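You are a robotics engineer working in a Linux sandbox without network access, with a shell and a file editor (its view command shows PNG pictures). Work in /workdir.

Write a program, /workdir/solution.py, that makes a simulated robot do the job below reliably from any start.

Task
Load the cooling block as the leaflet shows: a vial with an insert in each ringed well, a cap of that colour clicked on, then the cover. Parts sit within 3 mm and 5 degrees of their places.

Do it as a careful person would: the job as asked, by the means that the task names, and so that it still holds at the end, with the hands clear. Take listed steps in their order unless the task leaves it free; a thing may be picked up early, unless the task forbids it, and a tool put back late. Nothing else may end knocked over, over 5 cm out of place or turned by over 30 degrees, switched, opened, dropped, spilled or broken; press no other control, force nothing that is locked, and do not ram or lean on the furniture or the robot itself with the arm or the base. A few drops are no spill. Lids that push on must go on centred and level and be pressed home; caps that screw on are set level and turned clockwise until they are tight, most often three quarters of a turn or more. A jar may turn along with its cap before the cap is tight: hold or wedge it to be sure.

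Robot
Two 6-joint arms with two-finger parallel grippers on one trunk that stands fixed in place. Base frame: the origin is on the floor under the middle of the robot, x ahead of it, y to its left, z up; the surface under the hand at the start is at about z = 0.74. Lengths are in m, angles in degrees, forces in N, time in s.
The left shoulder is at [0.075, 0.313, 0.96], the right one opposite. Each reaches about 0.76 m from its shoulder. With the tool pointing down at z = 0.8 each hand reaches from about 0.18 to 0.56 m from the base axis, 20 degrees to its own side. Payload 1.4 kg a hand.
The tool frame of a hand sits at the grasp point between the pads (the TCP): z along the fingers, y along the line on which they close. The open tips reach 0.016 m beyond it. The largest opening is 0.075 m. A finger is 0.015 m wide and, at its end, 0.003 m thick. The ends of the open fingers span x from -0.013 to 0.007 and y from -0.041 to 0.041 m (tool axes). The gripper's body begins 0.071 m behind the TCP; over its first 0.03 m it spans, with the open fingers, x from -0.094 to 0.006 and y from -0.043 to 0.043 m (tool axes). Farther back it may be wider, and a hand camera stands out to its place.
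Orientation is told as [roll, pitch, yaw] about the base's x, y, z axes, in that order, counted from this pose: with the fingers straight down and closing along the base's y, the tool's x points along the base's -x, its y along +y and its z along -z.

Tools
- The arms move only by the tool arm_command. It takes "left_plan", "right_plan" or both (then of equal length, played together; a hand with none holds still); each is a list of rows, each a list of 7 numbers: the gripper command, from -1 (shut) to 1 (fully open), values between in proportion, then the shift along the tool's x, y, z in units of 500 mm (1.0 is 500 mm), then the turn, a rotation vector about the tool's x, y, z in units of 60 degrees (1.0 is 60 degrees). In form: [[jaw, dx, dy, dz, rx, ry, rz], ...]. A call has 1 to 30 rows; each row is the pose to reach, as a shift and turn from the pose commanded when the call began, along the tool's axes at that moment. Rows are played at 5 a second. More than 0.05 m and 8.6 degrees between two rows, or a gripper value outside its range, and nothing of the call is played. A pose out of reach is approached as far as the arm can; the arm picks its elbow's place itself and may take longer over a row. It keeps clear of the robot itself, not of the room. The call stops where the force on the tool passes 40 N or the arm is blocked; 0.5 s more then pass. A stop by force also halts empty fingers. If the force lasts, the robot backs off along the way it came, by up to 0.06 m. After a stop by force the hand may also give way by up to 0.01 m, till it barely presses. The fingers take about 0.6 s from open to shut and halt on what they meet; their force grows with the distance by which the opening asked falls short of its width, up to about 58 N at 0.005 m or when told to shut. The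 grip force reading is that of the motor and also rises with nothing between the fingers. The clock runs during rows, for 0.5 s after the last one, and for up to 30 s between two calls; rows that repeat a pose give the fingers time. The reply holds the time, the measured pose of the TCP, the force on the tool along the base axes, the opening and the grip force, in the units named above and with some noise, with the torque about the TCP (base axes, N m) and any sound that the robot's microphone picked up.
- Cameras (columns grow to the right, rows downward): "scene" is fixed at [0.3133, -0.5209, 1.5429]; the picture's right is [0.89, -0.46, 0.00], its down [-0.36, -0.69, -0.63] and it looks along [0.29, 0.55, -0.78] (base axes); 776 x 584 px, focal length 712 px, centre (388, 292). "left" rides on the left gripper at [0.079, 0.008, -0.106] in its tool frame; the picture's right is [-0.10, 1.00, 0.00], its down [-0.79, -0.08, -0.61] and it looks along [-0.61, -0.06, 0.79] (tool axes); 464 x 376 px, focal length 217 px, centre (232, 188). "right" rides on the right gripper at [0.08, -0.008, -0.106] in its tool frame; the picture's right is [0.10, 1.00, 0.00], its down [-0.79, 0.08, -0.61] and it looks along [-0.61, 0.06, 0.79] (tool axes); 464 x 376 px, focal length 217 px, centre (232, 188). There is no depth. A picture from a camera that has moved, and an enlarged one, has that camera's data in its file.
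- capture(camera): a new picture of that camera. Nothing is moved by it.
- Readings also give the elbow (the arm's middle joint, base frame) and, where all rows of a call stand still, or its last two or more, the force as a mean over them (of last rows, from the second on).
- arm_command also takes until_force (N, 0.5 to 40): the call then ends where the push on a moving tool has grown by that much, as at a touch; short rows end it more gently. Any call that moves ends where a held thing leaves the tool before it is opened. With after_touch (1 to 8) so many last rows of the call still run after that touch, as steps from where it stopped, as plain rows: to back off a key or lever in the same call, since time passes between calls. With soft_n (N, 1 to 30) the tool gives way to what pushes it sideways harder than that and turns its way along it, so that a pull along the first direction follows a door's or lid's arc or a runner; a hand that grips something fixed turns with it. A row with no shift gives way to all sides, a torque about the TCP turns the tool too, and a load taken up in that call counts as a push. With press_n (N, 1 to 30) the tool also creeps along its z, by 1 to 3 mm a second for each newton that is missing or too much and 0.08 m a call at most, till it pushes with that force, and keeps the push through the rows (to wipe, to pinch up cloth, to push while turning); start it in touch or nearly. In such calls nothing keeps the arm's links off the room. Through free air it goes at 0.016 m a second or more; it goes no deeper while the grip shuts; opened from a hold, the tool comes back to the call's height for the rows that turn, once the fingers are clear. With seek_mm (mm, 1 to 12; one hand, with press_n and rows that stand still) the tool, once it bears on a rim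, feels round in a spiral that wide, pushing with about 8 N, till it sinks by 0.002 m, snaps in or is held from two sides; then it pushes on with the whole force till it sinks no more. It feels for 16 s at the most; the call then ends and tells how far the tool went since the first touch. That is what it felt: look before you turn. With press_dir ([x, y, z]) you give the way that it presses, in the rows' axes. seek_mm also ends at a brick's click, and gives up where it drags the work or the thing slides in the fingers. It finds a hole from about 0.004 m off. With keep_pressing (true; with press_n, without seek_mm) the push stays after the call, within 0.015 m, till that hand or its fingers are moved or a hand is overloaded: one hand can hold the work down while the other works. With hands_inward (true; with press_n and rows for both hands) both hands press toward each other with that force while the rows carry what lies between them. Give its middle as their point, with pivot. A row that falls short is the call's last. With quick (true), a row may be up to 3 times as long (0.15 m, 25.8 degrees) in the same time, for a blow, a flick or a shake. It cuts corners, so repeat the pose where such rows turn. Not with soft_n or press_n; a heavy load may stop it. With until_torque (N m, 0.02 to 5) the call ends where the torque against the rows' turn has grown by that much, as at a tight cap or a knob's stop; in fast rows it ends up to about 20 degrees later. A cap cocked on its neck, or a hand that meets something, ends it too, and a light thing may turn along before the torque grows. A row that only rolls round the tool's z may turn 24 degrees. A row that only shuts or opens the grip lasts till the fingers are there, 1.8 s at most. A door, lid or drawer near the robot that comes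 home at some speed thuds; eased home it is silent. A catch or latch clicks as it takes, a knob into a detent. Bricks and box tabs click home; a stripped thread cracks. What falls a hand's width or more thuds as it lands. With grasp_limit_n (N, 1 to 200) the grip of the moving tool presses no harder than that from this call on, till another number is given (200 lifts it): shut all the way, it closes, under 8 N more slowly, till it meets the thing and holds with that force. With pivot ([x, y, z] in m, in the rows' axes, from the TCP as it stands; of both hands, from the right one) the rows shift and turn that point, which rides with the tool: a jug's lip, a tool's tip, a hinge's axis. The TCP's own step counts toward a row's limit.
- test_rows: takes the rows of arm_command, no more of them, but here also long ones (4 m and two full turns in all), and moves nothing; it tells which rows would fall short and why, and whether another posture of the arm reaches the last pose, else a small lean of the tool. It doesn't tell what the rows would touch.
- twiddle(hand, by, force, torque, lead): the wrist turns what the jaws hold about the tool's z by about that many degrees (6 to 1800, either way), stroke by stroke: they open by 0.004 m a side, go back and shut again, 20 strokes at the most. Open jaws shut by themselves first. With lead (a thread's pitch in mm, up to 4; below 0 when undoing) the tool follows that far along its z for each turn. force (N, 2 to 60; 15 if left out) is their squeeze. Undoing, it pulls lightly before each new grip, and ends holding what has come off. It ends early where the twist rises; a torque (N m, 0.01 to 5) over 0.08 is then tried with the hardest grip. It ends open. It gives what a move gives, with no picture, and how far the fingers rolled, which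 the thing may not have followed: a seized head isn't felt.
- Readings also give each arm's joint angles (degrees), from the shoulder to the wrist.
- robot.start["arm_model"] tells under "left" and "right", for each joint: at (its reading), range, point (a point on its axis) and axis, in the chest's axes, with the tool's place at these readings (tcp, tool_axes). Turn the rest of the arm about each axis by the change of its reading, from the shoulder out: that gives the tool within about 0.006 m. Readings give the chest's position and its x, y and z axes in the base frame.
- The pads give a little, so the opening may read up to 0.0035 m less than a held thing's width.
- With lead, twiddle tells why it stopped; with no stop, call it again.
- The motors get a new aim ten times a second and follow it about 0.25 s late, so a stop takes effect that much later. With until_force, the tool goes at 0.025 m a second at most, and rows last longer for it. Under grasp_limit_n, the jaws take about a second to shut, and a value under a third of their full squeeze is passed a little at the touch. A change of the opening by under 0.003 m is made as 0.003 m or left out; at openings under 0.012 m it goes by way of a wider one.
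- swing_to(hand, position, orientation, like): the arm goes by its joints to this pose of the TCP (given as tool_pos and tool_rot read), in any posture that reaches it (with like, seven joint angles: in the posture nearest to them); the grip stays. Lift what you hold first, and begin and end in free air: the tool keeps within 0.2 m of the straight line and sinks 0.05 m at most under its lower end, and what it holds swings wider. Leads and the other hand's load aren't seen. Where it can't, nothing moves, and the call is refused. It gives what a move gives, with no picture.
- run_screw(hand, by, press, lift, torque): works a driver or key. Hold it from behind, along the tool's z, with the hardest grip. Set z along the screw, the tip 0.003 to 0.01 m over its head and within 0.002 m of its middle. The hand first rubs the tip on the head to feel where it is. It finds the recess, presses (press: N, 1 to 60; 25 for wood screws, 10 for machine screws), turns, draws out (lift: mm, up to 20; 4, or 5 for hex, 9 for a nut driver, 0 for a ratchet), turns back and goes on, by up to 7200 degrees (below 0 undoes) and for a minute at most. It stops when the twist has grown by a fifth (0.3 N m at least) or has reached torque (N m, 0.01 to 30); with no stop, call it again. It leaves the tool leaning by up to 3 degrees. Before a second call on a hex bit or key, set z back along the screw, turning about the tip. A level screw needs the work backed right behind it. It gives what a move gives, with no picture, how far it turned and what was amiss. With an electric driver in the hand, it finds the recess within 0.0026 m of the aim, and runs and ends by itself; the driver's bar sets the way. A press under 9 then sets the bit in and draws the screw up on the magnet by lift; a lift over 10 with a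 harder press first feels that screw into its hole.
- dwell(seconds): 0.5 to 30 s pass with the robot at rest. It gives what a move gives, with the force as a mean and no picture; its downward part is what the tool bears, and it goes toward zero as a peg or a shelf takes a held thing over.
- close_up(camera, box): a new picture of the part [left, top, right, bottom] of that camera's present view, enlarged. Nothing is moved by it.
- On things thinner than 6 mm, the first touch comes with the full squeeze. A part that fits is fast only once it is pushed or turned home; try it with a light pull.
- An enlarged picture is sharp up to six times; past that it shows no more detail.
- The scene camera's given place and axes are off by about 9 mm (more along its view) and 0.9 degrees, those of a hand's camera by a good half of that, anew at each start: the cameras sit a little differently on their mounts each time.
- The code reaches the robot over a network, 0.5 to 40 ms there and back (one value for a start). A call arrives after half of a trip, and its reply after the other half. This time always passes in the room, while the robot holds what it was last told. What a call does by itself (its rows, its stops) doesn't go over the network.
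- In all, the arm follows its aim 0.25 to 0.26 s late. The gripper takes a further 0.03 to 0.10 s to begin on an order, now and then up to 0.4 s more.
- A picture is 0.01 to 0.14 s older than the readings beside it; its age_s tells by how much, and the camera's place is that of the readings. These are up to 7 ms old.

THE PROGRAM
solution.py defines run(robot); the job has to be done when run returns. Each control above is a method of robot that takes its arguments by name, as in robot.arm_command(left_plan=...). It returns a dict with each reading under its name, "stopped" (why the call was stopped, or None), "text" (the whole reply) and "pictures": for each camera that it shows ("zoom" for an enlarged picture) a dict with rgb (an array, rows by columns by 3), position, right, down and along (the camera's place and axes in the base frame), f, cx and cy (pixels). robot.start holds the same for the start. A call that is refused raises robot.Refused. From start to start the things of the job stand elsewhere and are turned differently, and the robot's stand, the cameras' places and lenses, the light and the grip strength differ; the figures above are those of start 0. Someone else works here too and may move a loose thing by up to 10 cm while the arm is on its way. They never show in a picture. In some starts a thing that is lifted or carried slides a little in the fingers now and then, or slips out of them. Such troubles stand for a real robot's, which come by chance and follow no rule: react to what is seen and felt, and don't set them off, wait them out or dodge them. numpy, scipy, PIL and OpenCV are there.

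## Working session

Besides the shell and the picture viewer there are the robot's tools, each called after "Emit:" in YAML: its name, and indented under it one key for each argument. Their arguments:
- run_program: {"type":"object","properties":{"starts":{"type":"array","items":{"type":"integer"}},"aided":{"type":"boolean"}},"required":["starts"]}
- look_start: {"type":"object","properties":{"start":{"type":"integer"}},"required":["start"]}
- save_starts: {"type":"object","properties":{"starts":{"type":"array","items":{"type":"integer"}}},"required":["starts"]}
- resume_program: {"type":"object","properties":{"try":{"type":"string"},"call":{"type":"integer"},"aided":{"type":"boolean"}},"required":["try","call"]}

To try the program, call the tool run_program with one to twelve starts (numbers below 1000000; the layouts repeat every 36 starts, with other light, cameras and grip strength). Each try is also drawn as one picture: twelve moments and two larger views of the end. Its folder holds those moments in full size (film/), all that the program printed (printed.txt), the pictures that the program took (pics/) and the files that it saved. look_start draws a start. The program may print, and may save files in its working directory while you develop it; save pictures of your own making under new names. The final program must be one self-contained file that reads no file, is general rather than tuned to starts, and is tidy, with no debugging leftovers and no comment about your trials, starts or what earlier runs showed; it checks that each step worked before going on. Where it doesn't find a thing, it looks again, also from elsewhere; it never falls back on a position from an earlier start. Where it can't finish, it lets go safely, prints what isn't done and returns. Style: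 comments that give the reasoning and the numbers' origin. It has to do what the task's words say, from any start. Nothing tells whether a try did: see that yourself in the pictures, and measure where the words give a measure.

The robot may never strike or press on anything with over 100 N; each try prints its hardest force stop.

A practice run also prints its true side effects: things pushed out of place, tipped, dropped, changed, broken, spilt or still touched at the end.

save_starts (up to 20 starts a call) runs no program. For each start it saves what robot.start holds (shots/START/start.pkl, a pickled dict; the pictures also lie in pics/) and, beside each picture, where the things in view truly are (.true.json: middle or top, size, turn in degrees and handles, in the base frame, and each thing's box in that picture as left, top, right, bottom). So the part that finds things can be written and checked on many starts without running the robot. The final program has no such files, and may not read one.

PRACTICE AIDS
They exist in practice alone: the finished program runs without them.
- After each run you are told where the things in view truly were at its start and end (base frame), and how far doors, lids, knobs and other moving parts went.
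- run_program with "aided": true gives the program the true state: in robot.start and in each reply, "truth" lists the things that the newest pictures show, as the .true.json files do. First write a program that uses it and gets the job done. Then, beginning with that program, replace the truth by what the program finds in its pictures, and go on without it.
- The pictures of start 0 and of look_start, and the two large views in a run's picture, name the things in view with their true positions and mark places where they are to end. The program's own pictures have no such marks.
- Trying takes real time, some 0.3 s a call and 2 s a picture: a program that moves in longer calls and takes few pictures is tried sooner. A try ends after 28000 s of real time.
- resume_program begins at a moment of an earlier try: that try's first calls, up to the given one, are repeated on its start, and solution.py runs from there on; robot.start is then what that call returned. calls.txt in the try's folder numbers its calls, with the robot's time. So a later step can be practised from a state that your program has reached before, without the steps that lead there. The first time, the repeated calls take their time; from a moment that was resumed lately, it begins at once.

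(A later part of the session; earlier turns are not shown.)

```bash
cd /workdir && wc -l src/*.py && ls runs | tail -8
```

```text
   124 src/a_geometry.py
   127 src/b_view.py
   129 src/c_block.py
    97 src/d_outline.py
    61 src/e_hand.py
   295 src/f_arm.py
   173 src/g_parts.py
   222 src/h_bench.py
    91 src/h_cover.py
   152 src/i_grasps.py
   271 src/j_lookout.py
   375 src/k_job.py
  2117 total
021_start44
022_start107
022_start73
022_start80
023_start109
023_start116
023_start137
023_start91
```

```bash
cd /workdir && cat src/a_geometry.py src/b_view.py src/c_block.py
```

```text
import cv2
import numpy as np
from scipy import ndimage
from scipy.spatial.transform import Rotation

MM = 0.001
DEG = np.pi / 180
UP = np.array([0.0, 0.0, 1.0])


class Trouble(Exception):
    """A step did not work; the text says which."""


# ---------------------------------------------------------------- geometry

def unit(v):
    return v / np.linalg.norm(v, axis=-1, keepdims=True)


def norm(v):
    return float(np.linalg.norm(v))


def turn(rotvec):
    return cv2.Rodrigues(np.asarray(rotvec, float))[0]


def rotvec(R):
    return Rotation.from_matrix(R).as_rotvec()


def pose(R, p):
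    T = np.eye(4)
    T[:3, :3], T[:3, 3] = R, p
    return T


def inverse(T):
    return pose(T[:3, :3].T, -T[:3, :3].T @ T[:3, 3])


def apply(T, points):
    return points @ T[:3, :3].T + T[:3, 3]


def shifted(T, shift):
    return pose(T[:3, :3], T[:3, 3] + shift)


def nudged(T, x, about=None):
    """T shifted by x[:3] and turned by x[3:6] about a point, all in base axes."""
    about = T[:3, 3] if about is None else about
    R = turn(x[3:6])
    return pose(R @ T[:3, :3], about + R @ (T[:3, 3] - about) + x[:3])


def difference(A, B):
    """The shift and turn that take pose B to pose A."""
    return np.r_[A[:3, 3] - B[:3, 3], rotvec(A[:3, :3] @ B[:3, :3].T)]


def between(A, B, step, angle=7 * DEG):
    """Poses on the straight way from A to B, at most this step and angle apart."""
    change = difference(B, A)
    count = max(1, int(np.ceil(max(norm(change[:3]) / step, norm(change[3:]) / angle))))
    return [nudged(A, change * k / count) for k in range(1, count + 1)]


def turn_between(a, b):
    """The shortest turn that takes the direction a to b, as a rotation vector."""
    axis = np.cross(a, b)
    return axis / max(norm(axis), 1e-12) * np.arctan2(norm(axis), a @ b)


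def heading(angle):
    return np.array([np.cos(angle), np.sin(angle), 0.0])


def bearing(v):
    return float(np.arctan2(v[1], v[0]))


def wrap(angle, period=2 * np.pi):
    return (angle + period / 2) % period - period / 2


def flat(v):
    return v * np.array([1.0, 1.0, 0.0])


def nearest_rotation(M):
    u, _, v = np.linalg.svd(M)
    return u @ v


FINGERS_DOWN = np.diag([-1.0, 1.0, -1.0])


def leaning(azimuth, lean):
    """Tool axes with the jaws closing level and the fingers leaning out towards azimuth."""
    return turn(UP * azimuth) @ turn([0.0, -lean, 0.0]) @ FINGERS_DOWN


def basis(axis, side):
    """Axes with z along axis and y as near to side as can be."""
    side = unit(side - (side @ axis) * axis)
    return np.c_[np.cross(side, axis), side, axis]


def robust_fit(residuals, x, sigma, scale, centre=0.0, rounds=5):
    """Gauss-Newton with a Cauchy loss, and a prior of width sigma round centre."""
    x, sigma = np.array(x, float), np.asarray(sigma, float)
    for _ in range(rounds):
        r = residuals(x)
        J = np.stack([(residuals(x + 1e-4 * s * e) - r) / 1e-4
                      for s, e in zip(sigma, np.eye(len(x)))], axis=1)
        w = 1 / (scale ** 2 + r ** 2)
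        step = np.linalg.solve((J.T * w) @ J + np.eye(len(x)), -(J.T * w) @ r - (x - centre) / sigma)
        x += step * sigma
        if np.abs(J @ step).max(initial=0) < 0.02 * np.min(scale):
            break
    return x


# ---------------------------------------------------------------- pictures

# Lens blur mixes light, not display values: edges lie true only after the gamma is undone.
LINEAR = ((np.arange(256) / 255) ** 2.2).astype(np.float32)


def display(light):
    return 255 * np.maximum(light, 0) ** (1 / 2.2)


def camera_pose(picture):
    axes = np.c_[picture["right"], picture["down"], picture["along"]]
    return pose(nearest_rotation(axes), picture["position"])


def sample(image, uv):
    """The image at these pixel places (any shape); zero outside it."""
    at = uv.reshape(len(uv), -1, 2).astype(np.float32)
    values = cv2.remap(image, at, None, cv2.INTER_LINEAR)
    return values.reshape(uv.shape[:-1] + image.shape[2:])


class View:
    """A picture, freed of its colour cast, with the best known pose of its camera."""

    def __init__(self, picture, camera, cast=1.0):
        self.rgb = np.ascontiguousarray(np.clip(np.round(picture["rgb"] / cast), 0, 255), dtype=np.uint8)
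        self.light = cv2.GaussianBlur(LINEAR[self.rgb], (0, 0), 0.7)
        self.f = picture["f"]
        self.centre = np.array([picture["cx"], picture["cy"]]) - 0.5
        self.size = np.array(self.rgb.shape[1::-1])
        self.camera = camera
        self.hidden = np.zeros(self.rgb.shape[:2], np.uint8)

    @property
    def eye(self):
        return self.camera[:3, 3]

    def project(self, points, camera=None):
        camera = self.camera if camera is None else camera
        p = (points - camera[:3, 3]) @ camera[:3, :3]
        return p[..., :2] / np.maximum(p[..., 2:], 1e-3) * self.f + self.centre

    def rays(self, uv):
        xy = (uv - self.centre) / self.f
        return unit(np.concatenate([xy, np.ones(xy.shape[:-1] + (1,))], -1)) @ self.camera[:3, :3].T

    def at_height(self, uv, z):
        rays = self.rays(uv)
        return self.eye + rays * (z - self.eye[2]) / np.minimum(rays[..., 2:], -1e-3)

    def pixels_per_metre(self, point):
        return self.f / max((point - self.eye) @ self.camera[:3, 2], 0.02)

    def shows(self, uv, margin=1):
        inside = ((uv > margin) & (uv < self.size - 1 - margin)).all(-1)
        at = np.clip(np.round(uv), 0, self.size - 1).astype(int)
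        return inside & (self.hidden[at[..., 1], at[..., 0]] == 0)

    def shadow(self, points, margin=0.0):
        """The mask of what a convex body, given by its corners, covers in this picture."""
        mask = np.zeros_like(self.hidden)
        ahead = points[(points - self.eye) @ self.camera[:3, 2] > 0.01]
        if len(ahead) > 2:
            hull = cv2.convexHull(np.clip(self.project(ahead), -5000, 5000).astype(np.int32))
            cv2.fillConvexPoly(mask, hull, 1)
            width = round(2 * margin * self.pixels_per_metre(ahead.mean(0)))
            cv2.polylines(mask, [hull], True, 1, max(width, 1))
        return mask

    def hide(self, points, margin=0.0):
        self.hidden = self.hidden | self.shadow(points, margin)

    def from_above(self, middle, half, step):
        """The picture redrawn on the level plane through middle, and each new pixel's place."""
        g = np.arange(-half, half, step)
        places = middle + np.stack(np.meshgrid(g, g, [0.0]), -1)[:, :, 0]
        return sample(self.rgb, self.project(places)), places

    def normals(self, points, tangents, outward):
        """Pixel places of points on an outline, and the outline's outward normals there."""
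        uv = self.project(points)
        along = unit(self.project(points + 1e-4 * tangents) - uv + 1e-12)
        normals = along[:, ::-1] * [1, -1]
        side = ((self.project(points + 1e-4 * outward) - uv) * normals).sum(1, keepdims=True)
        return uv, np.where(side < 0, -normals, normals)

    def slopes(self, uv, normals, reach, sigma=1.0):
        """Colour, and its change per pixel, along each normal in half-pixel steps."""
        steps = np.arange(-np.ceil(reach) - 3, np.ceil(reach) + 3.1, 0.5)
        lines = uv[:, None] + steps[:, None] * normals[:, None]
        beside = (normals[:, ::-1] * [1.2, -1.2])[:, None]
        colour = sum(sample(self.light, lines + k * beside) for k in (-1, 0, 1)) / 3
        slope = 2 * ndimage.gaussian_filter1d(colour, 2 * sigma, axis=1, order=1)
        seen = ndimage.minimum_filter1d(self.shows(lines), 9, axis=1)
        return steps, colour, slope * seen[..., None]


def best_peak(steps, strength, weight):
    """Place, index and height of the best local peak in each row of strength."""
    left, middle, right = strength[:, :-2], strength[:, 1:-1], strength[:, 2:]
    peaks = (middle >= left) & (middle > right) & (left != 0) & (right != 0)
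    score = np.where(peaks, middle, 0) * weight[..., 1:-1]
    rows, k = np.arange(len(strength)), score.argmax(1)
    a, b, c = left[rows, k], middle[rows, k], right[rows, k]
    fine = 0.25 * (a - c) / np.minimum(a - 2 * b + c, -1e-9)
    return steps[k + 1] + np.clip(fine, -0.5, 0.5), k + 1, score[rows, k]


# Hue ranges in degrees, wide enough for a colour cast; the table's green is paler than a cap's.
HUES = {"red": (338, 372), "amber": (6, 36), "rose": (315, 366), "yellow": (38, 68),
        "green": (105, 170), "blue": (196, 232)}
CAP_COLOURS = ("red", "yellow", "green")


def coloured(rgb, name, saturation=0.4):
    hsv = cv2.cvtColor(rgb.reshape(1, -1, 3).astype(np.float32), cv2.COLOR_RGB2HSV)[0]
    low, high = HUES[name]
    hit = ((hsv[:, 0] - low) % 360 <= high - low) & (hsv[:, 1] > saturation) & (hsv[:, 2] > 22)
    return hit.reshape(rgb.shape[:-1])


def circle(count):
    a = np.arange(count) * 2 * np.pi / count
    return np.c_[np.cos(a), np.sin(a), np.zeros(count)]


# ---------------------------------------------------------------- the cooling block

# Sizes as measured on the parts. The block's frame has its origin in the middle of the
# top face and x along the rows of six wells.
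TABLE_Z = 0.740
BLOCK_TOP_Z = TABLE_Z + 26 * MM
WELL_PITCH, WELL_RADIUS, RING_RADIUS = 20 * MM, 7.7 * MM, 9.3 * MM
WELLS = np.array([[i - 2.5, j - 1.5, 0.0] for j in range(4) for i in range(6)]) * WELL_PITCH


def well_spots(view, middle, half):
    """Places on the block's top plane of round dark spots as large as a well."""
    step = 0.7 * MM
    image, places = view.from_above(middle, half, step)
    grey = cv2.GaussianBlur(image.max(2), (0, 0), 1)
    around = cv2.morphologyEx(grey, cv2.MORPH_CLOSE, np.ones((29, 29), np.uint8))
    dark = ((grey < 0.75 * around) & (around > 70)).astype(np.uint8)
    spots = []
    for contour in cv2.findContours(dark, cv2.RETR_LIST, cv2.CHAIN_APPROX_NONE)[0]:
        area = cv2.contourArea(contour)
        if 0.45 < area * step ** 2 / (np.pi * WELL_RADIUS ** 2) < 1.6:
            (u, v), (a, b), _ = cv2.fitEllipse(contour)
            if abs(area / (np.pi * a * b / 4) - 1) < 0.05 and min(a, b) > 0.6 * max(a, b):
                spots.append(places[0, 0] + np.array([u, v, 0]) * step)
    return np.array(spots).reshape(-1, 3)


def lattice(spots):
    """The largest set of spots that lies on a square grid, and their whole-number places."""
    best = np.zeros((0, 3)), np.zeros((0, 2))
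    for seed in spots if len(spots) > 3 else []:
        offsets = (spots - seed)[:, :2]
        near = offsets[np.abs(np.linalg.norm(offsets, axis=1) / WELL_PITCH - 1) < 0.25]
        pairs = [(a, b) for a in near for b in near if a[0] * b[1] - a[1] * b[0] > 0.9 * norm(a) * norm(b)]
        if not pairs:
            continue
        rows = np.c_[offsets, np.ones(len(spots))]
        grid = offsets @ np.linalg.inv(np.array(pairs[0]))
        for span in (1.5, 2.5, 5.5, 5.5):
            cells = np.round(grid)
            good = (np.abs(grid - cells).max(1) < 0.22) & (np.abs(cells).max(1) < span)
            grid = rows @ np.linalg.lstsq(rows[good], cells[good], rcond=None)[0]
        if good.sum() > len(best[0]):
            best = spots[good], cells[good]
    return best


def camera_from_spots(view, spots, wells, block):
    """The camera's pose that puts these wells where the spots are seen."""
    uv, points = view.project(spots), apply(block, wells)
    x = robust_fit(lambda x: (view.project(points, nudged(view.camera, x, block[:3, 3])) - uv).ravel(),
                   np.zeros(6), [0.2, 0.2, 0.03, 0.1, 0.1, 0.5], 1.0, rounds=20)
    return nudged(view.camera, x, block[:3, 3])


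def find_block(view, middle, half):
    """A first guess at the block's pose from a view that shows nearly all its wells."""
    spots, cells = lattice(well_spots(view, middle, half))
    if len(spots) < 14 or sorted(np.ptp(cells, axis=0)) != [3, 5]:
        return None
    if np.ptp(cells[:, 0]) == 3:
        cells = cells[:, ::-1] * [1, -1]
    cells = cells - (cells.max(0) + cells.min(0)) / 2
    fit = np.linalg.lstsq(np.c_[cells, np.ones(len(cells))], spots, rcond=None)[0]
    return pose(turn(UP * bearing(fit[0])), fit[2]), spots, np.c_[cells * WELL_PITCH, np.zeros(len(cells))]


def colour_cast(view, block):
    """How far each colour channel is from neutral on the bare grey between the wells."""
    uv = view.project(apply(block, WELLS.reshape(4, 6, 3)[1:, 1:].reshape(-1, 3) - [WELL_PITCH / 2, WELL_PITCH / 2, 0]))
    rgb = sample(view.rgb, uv)[view.shows(uv)].astype(float)
    rgb = rgb[(rgb.max(1) < 250) & (rgb.min(1) > 60)]
    return np.median(rgb / rgb.mean(1, keepdims=True), axis=0) if len(rgb) > 4 else np.ones(3)


def ring_colours(view, block):
    """For each colour, the well that it rings."""
    rings = apply(block, WELLS[:, None] + RING_RADIUS * circle(24))
    rgb = sample(view.rgb, view.project(rings))
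    shares = {name: coloured(rgb, name, 0.22).mean(1) for name in CAP_COLOURS}
    return {name: int(share.argmax()) for name, share in shares.items() if share.max() > 0.45}


def rings_agree(view, block, rings):
    """Whether the rings show where they should, if any is in sight: the rims alone would fit as well one well off."""
    in_sight = 0
    for colour, well in rings.items():
        uv = view.project(apply(block, WELLS[well] + RING_RADIUS * circle(36)))
        if coloured(sample(view.rgb, uv), colour, 0.2).sum() > 6:  # a neighbour's ring would give three points
            return True
        in_sight += view.shows(uv).sum()
    return in_sight < 18


def register(view, block, skip=(), slack=4 * MM):
    """The camera's true pose, fitted to the rims of the plain wells; None if they aren't there."""
    spokes = circle(24) @ block[:3, :3].T
    centres = apply(block, np.delete(WELLS, list(skip), axis=0))
    outward = np.tile(spokes, (len(centres), 1))
    points = np.repeat(centres, len(spokes), axis=0) + WELL_RADIUS * outward
    tangents = np.cross(UP, outward)
    first, about = view.camera, block[:3, 3]
    x = np.zeros(7)
    try:
        for reach in (max(slack * view.pixels_per_metre(about), 3), 5, 2.5, 2):
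            uv, normals = view.normals(points, tangents, outward)
            steps, colour, slope = view.slopes(uv, normals, reach)
            bright = colour.mean(2)
            offset, k, height = best_peak(steps, slope.mean(2), np.exp(-0.5 * (steps / reach) ** 2))
            rows = np.arange(len(k))
            outside, inside = (bright[rows, np.clip(k + d, 0, len(steps) - 1)] for d in (5, -5))
            good = (height > 0.008) & (outside > 1.5 * inside)
            if good.sum() < 60:
                return None
            edges, across, seen = (uv + offset[:, None] * normals)[good], normals[good], points[good]

            def residuals(x):  # the last unknown is the glare that seems to narrow all wells alike
                return ((view.project(seen, nudged(first, x, about)) - edges) * across).sum(1) - x[6]

            x = robust_fit(residuals, x, [0.005] * 3 + [0.01] * 3 + [0.2], max(reach / 6, 0.35), rounds=8)
            view.camera = nudged(first, x, about)
        agree = np.abs(residuals(x)) < 0.7
        if agree.sum() < 70 or agree.sum() < 0.5 * view.shows(uv, 4).sum():
            return None
        return view.camera
    finally:
        view.camera = first
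```

```bash
cd /workdir && cat src/d_outline.py src/e_hand.py
```

```text
# ---------------------------------------------------------------- fitting outlines

def motions(axes, shifts, turns):
    """Columns of likely motions: shifts along and turns about the given axes; zero means none."""
    M = np.zeros((6, 6))
    M[:3, :3], M[3:, 3:] = axes * shifts, axes * turns
    return M[:, np.abs(M).sum(0) > 0]


class Fit:
    """A fitted pose, with the number of outline points in each view that lie on an edge, and that could."""

    def __init__(self, T, agree, visible):
        self.T, self.agree, self.visible = T, np.array(agree), np.array(visible)
        self.shares = self.agree / np.maximum(self.visible, 12)
        self.share = self.agree.sum() / max(self.visible.sum(), 12)
        self.evidence = (2 * self.agree - self.visible).sum()


def trace(shape, T, view, slack):
    """How strongly an edge of this shape's look shows at each distance across its outline."""
    points, tangents, outward = shape.outline(T, view)
    keep = view.shows(view.project(points), 3)
    if keep.sum() < 3:
        return None
    points = points[keep]
    uv, normals = view.normals(points, tangents[keep], outward[keep])
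    reach = max(slack * view.pixels_per_metre(points.mean(0)), 2.0)
    steps, colour, slope = view.slopes(uv, normals, reach)
    level = ndimage.uniform_filter1d(ndimage.maximum_filter1d(colour.mean(2), 17, axis=1), 13, axis=1)
    if shape.looks is None:  # a clear thing has no colour, and its faint edges show only over some length
        contrast = np.linalg.norm(ndimage.uniform_filter1d(slope, 3, axis=0), axis=2)
        merit = contrast / (contrast + 0.02 * level + 0.001)
        merit = np.maximum(merit - 0.7 * ndimage.uniform_filter1d(merit, 25, axis=1), 0)
    else:
        contrast, like = np.linalg.norm(slope, axis=2), shape.looks(colour)
        inside, outside = np.maximum(np.roll(like, 5, axis=1), np.roll(like, 9, axis=1)), np.roll(like, -5, axis=1)
        merit = inside * (1 - 0.6 * outside) * contrast / (contrast + 0.06 * level + 0.002)
    return dict(view=view, points=points, uv=uv, normals=normals, steps=steps, reach=reach,
                contrast=contrast, merit=merit)


def fit_outline(shape, T, views, freedom, about, slack):
    """Moves a shape from T, within its freedom, till its outline lies on edges in all views.

    A trial of many poses finds the right edges among others; least squares then refine it.
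    Gives the Fit.
    """
    def placed(z):
        return nudged(T, freedom @ z, about)

    def shift_per_unit(t, z):
        own = apply(inverse(placed(z)), t["points"])
        moved = [t["view"].project(apply(placed(z + 1e-3 * e), own)) for e in np.eye(len(z))]
        return ((np.array(moved) - t["uv"]) * t["normals"]).sum(2).T / 1e-3

    z = np.zeros(freedom.shape[1])
    random = np.random.default_rng(0)
    for spread in (1.3, 0.35):
        trials = np.r_[[0 * z], spread * random.normal(size=(2500, len(z)))]
        score = -0.5 * ((z + trials) ** 2).sum(1)
        for t in filter(None, (trace(shape, placed(z), view, slack * spread) for view in views)):
            merit = ndimage.gaussian_filter1d(t["merit"], max(t["reach"] / 10, 1), axis=1, mode="constant")
            merit[:, [0, -1]] = 0
            k = np.clip(np.round(2 * (shift_per_unit(t, z) @ trials.T - t["steps"][0])), 0, len(t["steps"]) - 1)
            score += np.take_along_axis(merit, k.astype(int), 1).sum(0)
        z = z + trials[score.argmax()]
    for narrow in (max(slack / 6, 0.7 * MM), 0.5 * MM, 0.35 * MM):
        rows, offsets, groups = [np.zeros((0, len(z)))], [np.zeros(0)], []
        for view in views:
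            t = trace(shape, placed(z), view, narrow)
            good = np.zeros(0, bool)
            if t:
                near = np.exp(-0.5 * (t["steps"] / t["reach"]) ** 2)
                offset, k, _ = best_peak(t["steps"], t["contrast"], near * t["merit"] / (t["contrast"] + 1e-9))
                good = t["merit"][np.arange(len(k)), k] > 0.15
                rows.append(shift_per_unit(t, z)[good])
                offsets.append(offset[good])
            groups.append(good)
        J, r, last = np.concatenate(rows), np.concatenate(offsets), z
        z = robust_fit(lambda z: J @ (z - last) - r, z, np.ones(len(z)), 0.8, rounds=8)
    agree = np.split(np.abs(J @ (z - last) - r) < 1.3, np.cumsum([g.sum() for g in groups])[:-1])
    return Fit(placed(z), [a.sum() for a in agree], [len(g) for g in groups])


def along_line(a, b, spacing):
    count = max(int(norm(b - a) / spacing), 1)
    return a + (np.arange(count)[:, None] + 0.5) / count * (b - a)


def straight_edges(T, edges, spacing):
    """Points, tangents and outward directions of edges given as (from, to, outward)."""
    lines = [along_line(a, b, spacing) for a, b, _ in edges]
    tangents = np.concatenate([np.tile(unit(b - a), (len(p), 1)) for (a, b, _), p in zip(edges, lines)])
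    outward = np.concatenate([np.tile(unit(out), (len(p), 1)) for (_, _, out), p in zip(edges, lines)])
    return apply(T, np.concatenate(lines)), tangents @ T[:3, :3].T, outward @ T[:3, :3].T

# ---------------------------------------------------------------- the hand's shape

# A finger in the tool's axes, measured from the side, in mm: at each z its front and back
# edge, and its thickness at the front and at the back.
FINGER = np.array([[16, 5.5, -6.5, 3.1, 3.1], [14.5, 5.8, -8.5, 3.2, 3.2], [-14, 7.5, -35, 7, 5],
                   [-30, 8.5, -50, 13, 8], [-71, 10, -94, 38, 30]]) * MM


def finger_section(row, width, side):
    z, front, back, thick_front, thick_back = row
    y = width / 2
    return np.array([[front, y, z], [back, y, z], [back, y + thick_back, z], [front, y + thick_front, z]]) * [1, side, 1]


def box_corners(low, high):
    return np.array([[x, y, z] for x in (low[0], high[0]) for y in (low[1], high[1]) for z in (low[2], high[2])])


def hand_bodies(width):
    """Convex pieces that make up the hand at this opening."""
    pieces = [np.r_[finger_section(a, width, side), finger_section(b, width, side)]
              for side in (-1, 1) for a, b in zip(FINGER, FINGER[1:])]
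    return pieces + [box_corners([-0.094, -0.055, -0.101], [0.01, 0.055, -0.069])]


def hand_points(width):
    """Points on the hand's lower edges: what would touch first from above."""
    points = []
    for side in (-1, 1):
        sections = [finger_section(row, width, side) for row in FINGER]
        points += [along_line(sections[0][a], sections[0][b], 3 * MM) for a, b in ((0, 1), (3, 2))]
        for low, high in zip(sections, sections[1:]):
            spacing = 4 * MM if high[0, 2] > -0.04 else 8 * MM
            points += [low] + [along_line(a, b, spacing) for a, b in zip(low, high)]
            points.append(along_line((low[0] + low[3]) / 2, (high[0] + high[3]) / 2, spacing))
    for x, z in ((-0.094, -0.071), (-0.094, -0.101), (0.01, -0.071)):
        points.append(along_line(np.array([x, -0.055, z]), np.array([x, 0.055, z]), 9 * MM))
    g = np.linspace(-17, 17, 4) * MM  # the camera's housing, on its stalk
    points.append(np.array([0.084, 0, -0.112]) + np.stack(np.meshgrid(g, 1.4 * g, g[[0, -1]]), -1).reshape(-1, 3))
    return np.concatenate(points)


class Fingers:
    """The outline of the fingers' ends, as their own camera sees it."""

    # From and to (mm; y counts from the pad's face) and the outward side: the tip, the pad's
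    # end, the pad's back edge, and the outer front edge.
    EDGES = np.array([[[5.5, 0.1, 16], [5.5, 3.1, 16], [1, 0, 1]], [[5.5, 0.1, 16], [-6.5, 0.1, 14.9], [0, -1, 0]],
                      [[-8.5, 0.1, 12.9], [-27.7, 0.1, -14], [0, -1, 0]], [[5.8, 3.1, 15], [7, 5.8, -4], [0, 1, 0]]]) * MM

    def __init__(self, width):
        gap = np.array([[0, width / 2, 0], [0, width / 2, 0], [0, 0, 0]])
        self.edges = [(edge + gap) * [1, side, 1] for side in (-1, 1) for edge in self.EDGES]

    def outline(self, T, view):
        return straight_edges(T, self.edges, 0.6 * MM)

    @staticmethod
    def looks(colour):
        return np.clip((0.2 - colour.max(-1)) / 0.08, 0, 1)
```

```bash
cd /workdir && cat src/f_arm.py src/i_grasps.py
```

```text
# ---------------------------------------------------------------- an arm and its camera

JOINTS = [0, 1, 3, 4, 5, 6]  # the third of the seven readings belongs to no joint
ELBOW = 2
JOINT_LAG = np.array([0.2, 0.4, 0.27, 0.2, 0.27, 0.2]) * DEG  # by which friction stops each short of its aim
JOINT_STIFFNESS = np.array([80, 80, 80, 10, 10, 10])  # N m per radian, from the torque read while pressing
FULL_OPENING = 75 * MM
CLEAR_Z = TABLE_Z + 72 * MM  # loads cross the bench this high: 15 mm over a capped vial
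KNOB_CLEAR_Z = TABLE_Z + 92 * MM  # and the hands this high, 10 mm over the cover's knob
PICTURE_SIZE = np.array([464, 376])


class Chain:
    """The arm's nominal kinematics, from the model that the robot gives."""

    def __init__(self, model, chest):
        self.home = np.radians(model["at"])[JOINTS]
        self.limits = np.radians(model["range"])[JOINTS]
        self.points = np.array(model["point"])[JOINTS] + chest
        self.axes = unit(np.array(model["axis"])[JOINTS])
        self.home_pose = pose(nearest_rotation(np.array(model["tool_axes"]).T), model["tcp"] + chest)

    def forward(self, q):
        """The tool's pose, and its Jacobian, at these joint angles."""
        R, p = np.eye(3), np.zeros(3)
        axes, points = np.zeros((6, 3)), np.zeros((6, 3))
        for i in range(6):
            axes[i], points[i] = R @ self.axes[i], R @ self.points[i] + p
            R = R @ turn(self.axes[i] * (q[i] - self.home[i]))
            p = points[i] - R @ self.points[i]
        T = pose(R, p) @ self.home_pose
        return T, np.r_[np.cross(axes, T[:3, 3] - points).T, axes.T]

    def solve(self, T, q, forward=None):
        """Joint angles near q that give the pose T, or None."""
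        q = np.array(q, float)
        for _ in range(25):
            at, J = (forward or self.forward)(q)
            error = difference(T, at)
            if np.abs(error).max() < 1e-5:
                return q
            step = np.linalg.solve(J.T @ J + 1e-6 * np.eye(6), J.T @ error)
            q += step * min(1.0, 0.4 / np.abs(step).max())
            q[ELBOW] = max(q[ELBOW], 16 * DEG)  # the elbow is straight at 14 degrees; stay on this side
        return None


class Arm:
    """One arm, moved in true coordinates.

    The readings miss the truth by up to 2 cm and several degrees, but smoothly. Every picture
    of the block or the board tells where the camera truly was; joint offsets and gains, and
    the camera's seat, are fitted to these sightings.
    """

    # Spread of: joint offsets, joint gains, the camera's seat (shift, turn), and the shift
    # and yaw of the frame that the block's pose is given in.
    ERROR_SPREAD = np.r_[[0.035] * 6, [0.012] * 6, [0.005] * 3, [0.008] * 3, 0.025, 0.025, 0.002, 0.1]

    def __init__(self, robot, side):
        self.robot, self.side = robot, side
        start = robot.start
        self.chain = Chain(start["arm_model"][side], np.array(start["chest position"]))
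        self.shoulder = self.chain.points[0]
        picture = start["pictures"][side]
        self.f, self.cast = picture["f"], np.ones(3)
        self.mount = inverse(self.chain.home_pose) @ camera_pose(picture)  # camera on the tool, as read
        self.seat = self.mount.copy()  # the same, as the fingers show it
        self.errors = np.zeros(len(self.ERROR_SPREAD))
        self.bias = np.eye(4)  # what the last picture showed beyond the model, such as the joints' play
        self.sightings = []
        self.aim = self.chain.home_pose  # the pose last commanded, in the readings' terms
        self.aim_known = False
        self.opening = FULL_OPENING  # as last asked for
        self.held = self.grip = None  # the thing in the hand, and its pose in the tool's axes
        self.snapped = False  # whether what it last took has snapped on
        self.q = self.chain.home
        self.note(start)

    def note(self, reply):
        """Takes in the readings of a reply; the pose refines the joints' tenths of a degree."""
        R = Rotation.from_euler("xyz", reply[self.side + "_tool_rot"], degrees=True).as_matrix()
        self.read = pose(R @ FINGERS_DOWN, reply[self.side + "_tool_pos"])
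        q = np.radians(reply[self.side + "_joint angles"])[JOINTS]
        T, J = self.chain.forward(q)
        weights = 0.04 * DEG / np.repeat([0.06 * MM, 0.04 * DEG], 3)
        J, missing = J * weights[:, None], difference(self.read, T) * weights
        self.q = q + np.linalg.solve(J.T @ J + np.eye(6), J.T @ missing)
        self.width = reply[self.side + "_width"]
        self.force = np.array(reply[self.side + "_contact_force"])
        self.snapped |= "snap" in str(reply.get("heard"))
        hitch = reply.get("stopped") or next((reply[key] for key in reply if "out of reach" in key), None)
        if hitch:
            self.aim, self.aim_known = self.read, False
            raise Trouble(f"the {self.side} arm was stopped: {hitch}")

    # -- where things truly are

    def camera_at(self, q, errors=None):
        e = self.errors if errors is None else errors
        T, J = self.chain.forward(q + e[:6] + e[6:12] * (q - self.chain.home))
        return self.frame(e) @ T @ self.mount @ pose(turn(e[15:18]), e[12:15]), J

    @staticmethod
    def frame(errors):
        return nudged(np.eye(4), np.r_[errors[18:21], UP * errors[21]], np.array([0.5, 0, 0]))

    def tool_at(self, q):
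        camera, J = self.camera_at(q)
        return self.bias @ camera @ inverse(self.seat), J

    @property
    def tool(self):
        return self.tool_at(self.q)[0]

    def learn(self, q, camera):
        """Refits the arm's errors with one more sighting."""
        weights = 1 / np.r_[1, 1, 0.5, 2, 2, 2] / MM  # the play of the first joint spares the height
        others = [s for s in self.sightings if np.abs(s[0] - q).max() > 3 * DEG]
        self.sightings = others[-19:] + [(q, camera)]
        self.errors = robust_fit(
            lambda e: np.concatenate([difference(self.camera_at(q, e)[0], C) * weights for q, C in self.sightings]),
            self.errors, self.ERROR_SPREAD, 2.0 if len(self.sightings) > 3 else 5.0, rounds=6)
        self.bias = np.eye(4)

    def rebase(self):
        """Puts the sightings into the robot's own frame, as they now show it; gives that change."""
        change = inverse(self.frame(self.errors * (np.arange(22) != 20)))
        self.sightings = [(q, change @ camera) for q, camera in self.sightings]
        self.errors[[18, 19, 21]] = 0
        return change

    def trust(self, view, camera):
        """Takes this true pose of a view's camera as the arm's place until the next swing."""
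        view.camera = camera
        self.bias = camera @ inverse(self.camera_at(view.q)[0])

    def joints_for(self, T, bend=25 * DEG):
        """Joint angles that truly put the tool at T, elbow up and clear of the limits; or None."""
        wrist = T[:3, 3] - 0.24 * T[:3, 2] - 0.044 * T[:3, 0]
        away = wrist - self.shoulder
        if norm(away) > 0.56 or norm(flat(wrist)) < 0.22:  # too far for the arm, or too near the trunk
            return None
        swing = bearing(away) * self.chain.axes[0][2]
        roll = wrap(bearing(T[:3, 1]) - np.pi / 2 - bearing(away)) * self.chain.axes[5][2] ** 2
        seed = np.array([swing, 0.7, 1.4, 0.7, np.pi / 2, roll * np.sign(self.chain.axes[5][2])])
        q = self.chain.solve(T, seed, self.tool_at)
        if q is None:
            return None
        low, high = self.chain.limits.T
        return q if (q > low + 4 * DEG).all() and (q < high - 4 * DEG).all() and q[ELBOW] > 14 * DEG + bend else None

    def reaches(self, T, bend=20 * DEG):
        """Whether the tool can be at T, and can come down to it from above."""
        return self.joints_for(T, bend) is not None and self.joints_for(shifted(T, 60 * MM * UP), bend / 2) is not None

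    # -- looking

    def look(self, point, half):
        """A close-up that reaches half to either side of a point, with the camera's modelled pose."""
        p = apply(inverse(self.tool @ self.seat), point)
        middle = PICTURE_SIZE / 2 + self.f * p[:2] / max(p[2], 0.02)
        reach = PICTURE_SIZE / 2 * np.clip(self.f * half / max(p[2], 0.02) / 232, 1 / 6, 1)
        middle = np.clip(middle, reach, PICTURE_SIZE - reach)
        box = [int(round(v)) for v in (*(middle - reach), *(middle + reach))]
        picture = self.robot.close_up(camera=self.side, box=box)["pictures"]["zoom"]
        q = self.chain.solve(camera_pose(picture) @ inverse(self.mount), self.q)
        self.q = self.q if q is None else q
        view = View(picture, self.tool @ self.seat, self.cast)
        view.q = self.q
        self.hide_hand(view, view.camera @ inverse(self.seat))
        return view

    def hide_hand(self, view, tool):
        for body in hand_bodies(self.width):
            view.hide(apply(tool, body), 0.5 * MM)

    # -- moving

    def play(self, poses, **options):
        """Sends poses, in the readings' terms, as rows."""
        jaw = float(np.clip(2 * self.opening / FULL_OPENING - 1, -1, 1))
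        for first in range(0, len(poses), 30):
            steps = [inverse(self.aim) @ T for T in poses[first:first + 30]]
            rows = [[jaw, *(T[:3, 3] / 0.5).tolist(), *(rotvec(T[:3, :3]) / (60 * DEG)).tolist()] for T in steps]
            reply = self.robot.arm_command(**{self.side + "_plan": rows}, **options)
            self.aim = self.aim @ steps[-1]
            self.note(reply)

    def aims_along(self, path):
        """Rows that lead from the present aim through these joint angles, and rest at the last."""
        poses = [self.aim]
        for q in path:
            poses += between(poses[-1], self.chain.forward(q)[0], 40 * MM)
        return poses[1:] + poses[-1:] * 2

    def move(self, *goals, step=15 * MM, touching=False):
        """In straight lines through true poses, each joint aimed ahead by what friction holds it back."""
        first = q = self.q
        aims, start = [], self.tool
        for goal in goals:
            path = [q]
            for T in between(start, goal, step):
                path.append(self.chain.solve(T, path[-1], self.tool_at))
                if path[-1] is None:
                    raise Trouble(f"the {self.side} arm can't reach {np.round(T[:3, 3], 3)}")
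            way = np.clip(np.gradient(path, axis=0) * len(path) / (0.4 * JOINT_LAG), -1, 1)
            aims += list(path + way * JOINT_LAG)
            q, start = path[-1], goal
        self.play(self.aims_along(aims))
        if not touching:
            # Each call adds a little noise to the aim. A joint that has moved freely shows where its
            # aim truly lies, and the aim of one that has stuck can't be much farther off than its lag.
            moved = np.clip((self.q - first) / (0.15 * DEG), -1, 1) * way[-1]
            aim = aims[-1] + 0.5 * np.maximum(moved, 0) * (self.q + way[-1] * JOINT_LAG - aims[-1])
            self.aim = self.chain.forward(np.clip(aim, self.q - 1.3 * JOINT_LAG, self.q + 1.3 * JOINT_LAG))[0]

    def settle(self, T, across, height, tries=3):
        """Moves again till the tool is this near to T; tells whether it is."""
        for left in range(tries, -1, -1):
            error = difference(T, self.tool)
            if norm(error[:2]) < across and abs(error[2]) < height:
                return True
            if left:
                self.move(T, step=4 * MM)
        return False

    def swing(self, T):
        """To T by the robot's own path through free air; this also makes the aim known again."""
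        self.bias = np.eye(4)
        q = self.joints_for(T, bend=8 * DEG)
        if q is None:
            raise Trouble(f"the {self.side} arm can't reach {np.round(T[:3, 3], 3)}")
        aim = self.chain.forward(q)[0]
        angles = Rotation.from_matrix(aim[:3, :3] @ FINGERS_DOWN).as_euler("xyz", degrees=True)
        self.note(self.robot.swing_to(hand=self.side, position=aim[:3, 3].tolist(), orientation=angles.tolist(),
                                      like=np.degrees(np.insert(q, 2, 0.0)).tolist()))
        self.aim, self.aim_known = aim, True
        self.note(self.robot.dwell(seconds=0.5))

    def hanging(self, T):
        """The heights of the lowest points of the hand, and of its load, with the tool at T."""
        load = apply(T @ self.grip, self.held.hull())[:, 2].min() if self.held else np.inf
        return np.array([apply(T, hand_points(self.opening))[:, 2].min(), load])

    def above(self, T, heights=(KNOB_CLEAR_Z, CLEAR_Z)):
        """T, raised till neither the hand nor its load hangs below these heights."""
        return shifted(T, UP * max((heights - self.hanging(T)).max(), 0))

    def rise(self):
        """Straight up into free air."""
        T = self.above(self.tool)
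        if T[2, 3] > self.tool[2, 3] + 4 * MM:
            self.move(T, step=8 * MM)

    def travel(self, T):
        """Up, and across to above T."""
        self.rise()
        if not self.aim_known:
            self.swing(self.tool)
        self.bias = np.eye(4)
        stops = [self.tool, T]
        if norm(difference(T, self.tool)[3:]) > 100 * DEG:  # the shorter turn may lead past the wrist's limit
            halfway = self.tool_at((self.q + self.joints_for(T, bend=0)) / 2)[0]
            stops.insert(1, pose(halfway[:3, :3], (T[:3, 3] + self.tool[:3, 3]) / 2))
        stops = [self.above(stop) for stop in stops]
        self.move(*[self.above(way) for a, b in zip(stops, stops[1:]) for way in between(a, b, 0.1, 21 * DEG)], step=35 * MM)

    def set_jaws(self, opening, rows=3, **options):
        self.opening = opening
        self.play([self.aim] * rows, **options)

    @property
    def gripping(self):
        """Whether something keeps the jaws from closing as far as they were told."""
        return self.width > self.opening + 0.8 * MM

    def push(self, q, point, forces):
        """Pushes straight down at a point with these forces in turn, while the joints stay at q.

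        The joints are springs, the wrist's far softer than the shoulder's. An aim simply set
        lower would tip the hand and push sideways; so each joint is aimed by its own torque.
        """
        T, J = self.tool_at(q)
        torque = J.T @ np.r_[-UP, np.cross(point - T[:3, 3], -UP)]
        self.play(self.aims_along([q + force * torque / JOINT_STIFFNESS for force in forces]))

    def touch_down(self, T):
        """Lowers the hand to T and on till something holds it up; then takes the push off."""
        for beyond in (4 * MM, 8 * MM, 12 * MM):
            self.move(shifted(T, -beyond * UP), step=2.5 * MM, touching=True)
            if self.tool[2, 3] > T[2, 3] - beyond + 2.5 * MM:
                break
        self.push(self.q, T[:3, 3], [1])

# ---------------------------------------------------------------- choosing grasps

# Spots between the pads (x, z in mm) to lay on a part's axis, and what speaks against each.
# The last two lie near the tip's corners, for thin parts that lie on the table.
PAD_SPOTS = {(1, 13): 0.0, (3.5, 13): 1.0, (0, 10): 1.5, (-4, 14): 1.0, (3, 14): 1.5}
# At about 28 degrees of lean the fingers are narrowest about a standing part, the camera sees
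# its foot and the arm reaches the far wells. Beyond the limits the hand's body meets the table.
BEST_LEAN, LEAST_LEAN, MOST_LEAN = 28 * DEG, -47 * DEG, 56 * DEG
MOST_PRESSING_LEAN = 39 * DEG  # beyond it the wrist gives way so far that the robot takes the arm for blocked


def lean_of(tool):
    return np.arctan2(tool[:3, 2] @ np.cross(tool[:3, 1], UP), -tool[2, 2])


def azimuth_of(tool):
    return bearing(tool[:3, 1]) - np.pi / 2


def holding(grip, axis, foot, azimuth):
    """The tool's pose, turned towards azimuth, that gives a held part this axis and foot."""
    R = basis(axis, heading(azimuth + np.pi / 2)) @ basis(grip[:3, 2], np.array([0.0, 1.0, 0.0])).T
    return pose(R, foot - R @ grip[:3, 3])


def by_its_ends(grip):
    return abs(grip[1, 2]) > 0.7


class Grasp:
    """A way to take a part: the hand's azimuth and lean, the jaws' spare opening, and the spot on the pads.

    A part that lies at the limit of the reach may be met at a skew; the closing jaws turn it square.
    """

    def __init__(self, part, azimuth, lean, spare, spot, skew, cost):
        self.part, self.axes, self.skew, self.cost = part, leaning(azimuth, lean), skew, cost
        self.pad = np.array([spot[0], 0, spot[1]]) * MM
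        self.ends = abs(self.axes[:, 1] @ part.axis) > 0.7
        kind = part.kind
        height = kind.grip_height if part.axis[2] > -0.7 else kind.length - kind.grip_height
        self.width, self.height = (kind.length, kind.length / 2) if self.ends else (2 * kind.radius, height)
        self.opening = self.width + spare + 22 * MM * np.tan(abs(skew))

    @property
    def tool(self):
        """The tool's pose, for the part as it is now known to be."""
        axis, side = self.part.axis, self.axes[:, 1]
        along = (side @ axis) * axis
        R = turn(UP * self.skew) @ turn(turn_between(side, unit(along if self.ends else side - along))) @ self.axes
        return pose(R, self.part.at(self.height) - R @ self.pad)

    def grip_at(self, tool):
        """The part's pose in the tool's axes once the jaws have closed there, and have centred it."""
        grip = inverse(tool) @ nudged(self.part.T, np.r_[0 * UP, self.skew * UP], self.part.at(self.height))
        grip[1, 3] -= apply(grip, self.height * UP)[1]
        return grip

    @property
    def grip(self):
        return self.grip_at(self.tool)

    def gap(self):
        return self.part.bench.clearance(apply(self.tool, hand_points(self.opening)), without=[self.part])


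def grasps_for(arm, part):
    """The grasps on a part that keep clear of everything else."""
    natural = bearing(part.middle - arm.shoulder)
    if abs(part.axis[2]) > 0.7:
        ways, spots = [(swing * DEG, 0.0) for swing in range(-100, 101, 10)], list(PAD_SPOTS)[:2]
        leans = (20, 24, 28, 32, 36, 40) if part.axis[2] > 0 else (-42, -35, 35, 45)
    else:  # across it, or by its ends where it lies too close along something
        swings, spots = wrap(bearing(part.axis) - natural + np.arange(4) * np.pi / 2), list(PAD_SPOTS)
        ways = [(swing, 0.0) for swing in swings] + [(swing, -np.sign(swing) * 18 * DEG) for swing in swings[::2]]
        leans = (-42, -35, -20, 0, 20, 28, 35, 40, 45)
    grasps = [Grasp(part, natural + swing, lean * DEG, spare * MM, spot, skew,
                    (abs(swing) / 60 + abs(lean * DEG - BEST_LEAN) / 12 + abs(skew) / 6) / DEG + (10 - spare) / 3 + PAD_SPOTS[spot])
              for swing, skew in ways if abs(swing + skew) < 108 * DEG for lean in leans for spot in spots for spare in (10, 6)]
    hands = {opening: hand_points(opening) for opening in {grasp.opening for grasp in grasps}}
    gaps = part.bench.clearance(np.array([apply(grasp.tool, hands[grasp.opening]) for grasp in grasps]), without=[part])
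    for grasp, gap in zip(grasps, gaps):
        grasp.cost += np.interp(gap / MM, [0, 2, 4.5], [7, 2.5, 0])  # a few times the arm's scatter is room enough
    return [grasp for grasp, gap in zip(grasps, gaps) if gap > 0]


def depth_for(part, tool, grip):
    """How far a held part can go in before the fingertips meet the rim."""
    if part.kind not in (VIAL, INSERT):
        return part.kind.depth
    tips = apply(tool, hand_points(2 * part.kind.radius))[:, 2].min()
    return min(part.kind.depth, tips - (tool @ grip)[2, 3] - 1.5 * MM)


def way_in(arm, part, grip, mouth, host, strained):
    """A pose of the tool that holds the part at its place's mouth, and can take it in from there; or None.

    The hand keeps near the arm's own direction, which leaves room for the other hand to watch.
    Unless it may be strained, the elbow stays well bent: stretched, the arm scatters twice as much.
    """
    natural = bearing(mouth - arm.shoulder)
    if part.kind is COVER:
        tools = [part.squared(mouth) @ pose(turn(UP * half), 0 * UP) @ inverse(grip) for half in (0, np.pi)]
        tools = [T for T in tools if abs(wrap(azimuth_of(T) - natural - 10 * DEG)) < (55 if strained else 30) * DEG]
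    else:
        swings = [] if by_its_ends(grip) else (5, -5, 15, -15, -30, -45, -60)
        tools = [holding(grip, UP, mouth, natural + swing * DEG) for swing in swings]
    hand = hand_points(2 * part.kind.radius + 8 * MM)
    for T in tools:
        if not 12 * DEG < lean_of(T) < (MOST_PRESSING_LEAN if part.kind in CAPS.values() else MOST_LEAN):
            return None
        depth = depth_for(part, T, grip)
        gap = part.bench.clearance(apply(T, hand) - depth * UP, without=[part, host])
        if depth > 0.4 * part.kind.depth and gap > 2 * MM and arm.reaches(T, (15 if strained else 34) * DEG):
            return T
    return None


def ways_down(arm, part, grip, lean, spot):
    """Ranked poses of the tool that set a held part down at a spot.

    The best stand it up; it may be let go at a slant from which it rights itself. The next lay it
    across the arm's direction, where it can be taken from either end. The last keeps the hand's lean.
    """
    kind, natural = part.kind, bearing(spot - arm.shoulder)
    ways = [(2, pose(leaning(natural, lean), spot))]
    if kind is COVER:
        ways += [(0, part.squared(spot) @ pose(turn(UP * half), 0 * UP) @ inverse(grip)) for half in (0, np.pi)]
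    elif not by_its_ends(grip):
        swings = [natural + swing * DEG for swing in (0, -30, 30, -60, 60, -85, 85)]
        goals = [(0, azimuth, np.pi / 2 + share * kind.topples_at) for share in (0, 0.2, -0.2, 0.4, -0.4)
                 for azimuth in swings if kind.topples_at > 10 * DEG]
        goals += [(1, azimuth, end + slant * DEG) for slant in (0, 10, -10) for azimuth in swings[-2:] for end in (0, np.pi)]
        ways += [(rank, holding(grip, np.cos(rise) * heading(azimuth) + np.sin(rise) * UP, spot, azimuth))
                 for rank, azimuth, rise in goals]
    for rank, T in ways:
        if LEAST_LEAN < lean_of(T) < MOST_LEAN:
            body = apply(T @ grip, part.hull())
            yield rank, shifted(T, spot - flat(body.mean(0)) - body[:, 2].min() * UP)


def way_down(arm, part, grip, lean, spots, worst=2):
    """The best of these ways, up to this rank, that is in reach and keeps clear of other things; or None."""
    hand = hand_points((part.kind.length if by_its_ends(grip) else 2 * part.kind.radius) + 10 * MM)
    for rank, T in sorted((way for spot in spots for way in ways_down(arm, part, grip, lean, spot)), key=lambda way: way[0]):
        points = np.r_[apply(T, hand), apply(T @ grip, part.hull())]
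        tips_clear = points[:, 2].min() > TABLE_Z - (2 if rank < 2 else 20) * MM  # it falls by what they lack
        points[:, 2] = np.maximum(points[:, 2], TABLE_Z + 5 * MM)
        if rank <= worst and tips_clear and part.bench.clearance(points, without=[part]) > 10 * MM and arm.reaches(T):
            return T
    return None
```

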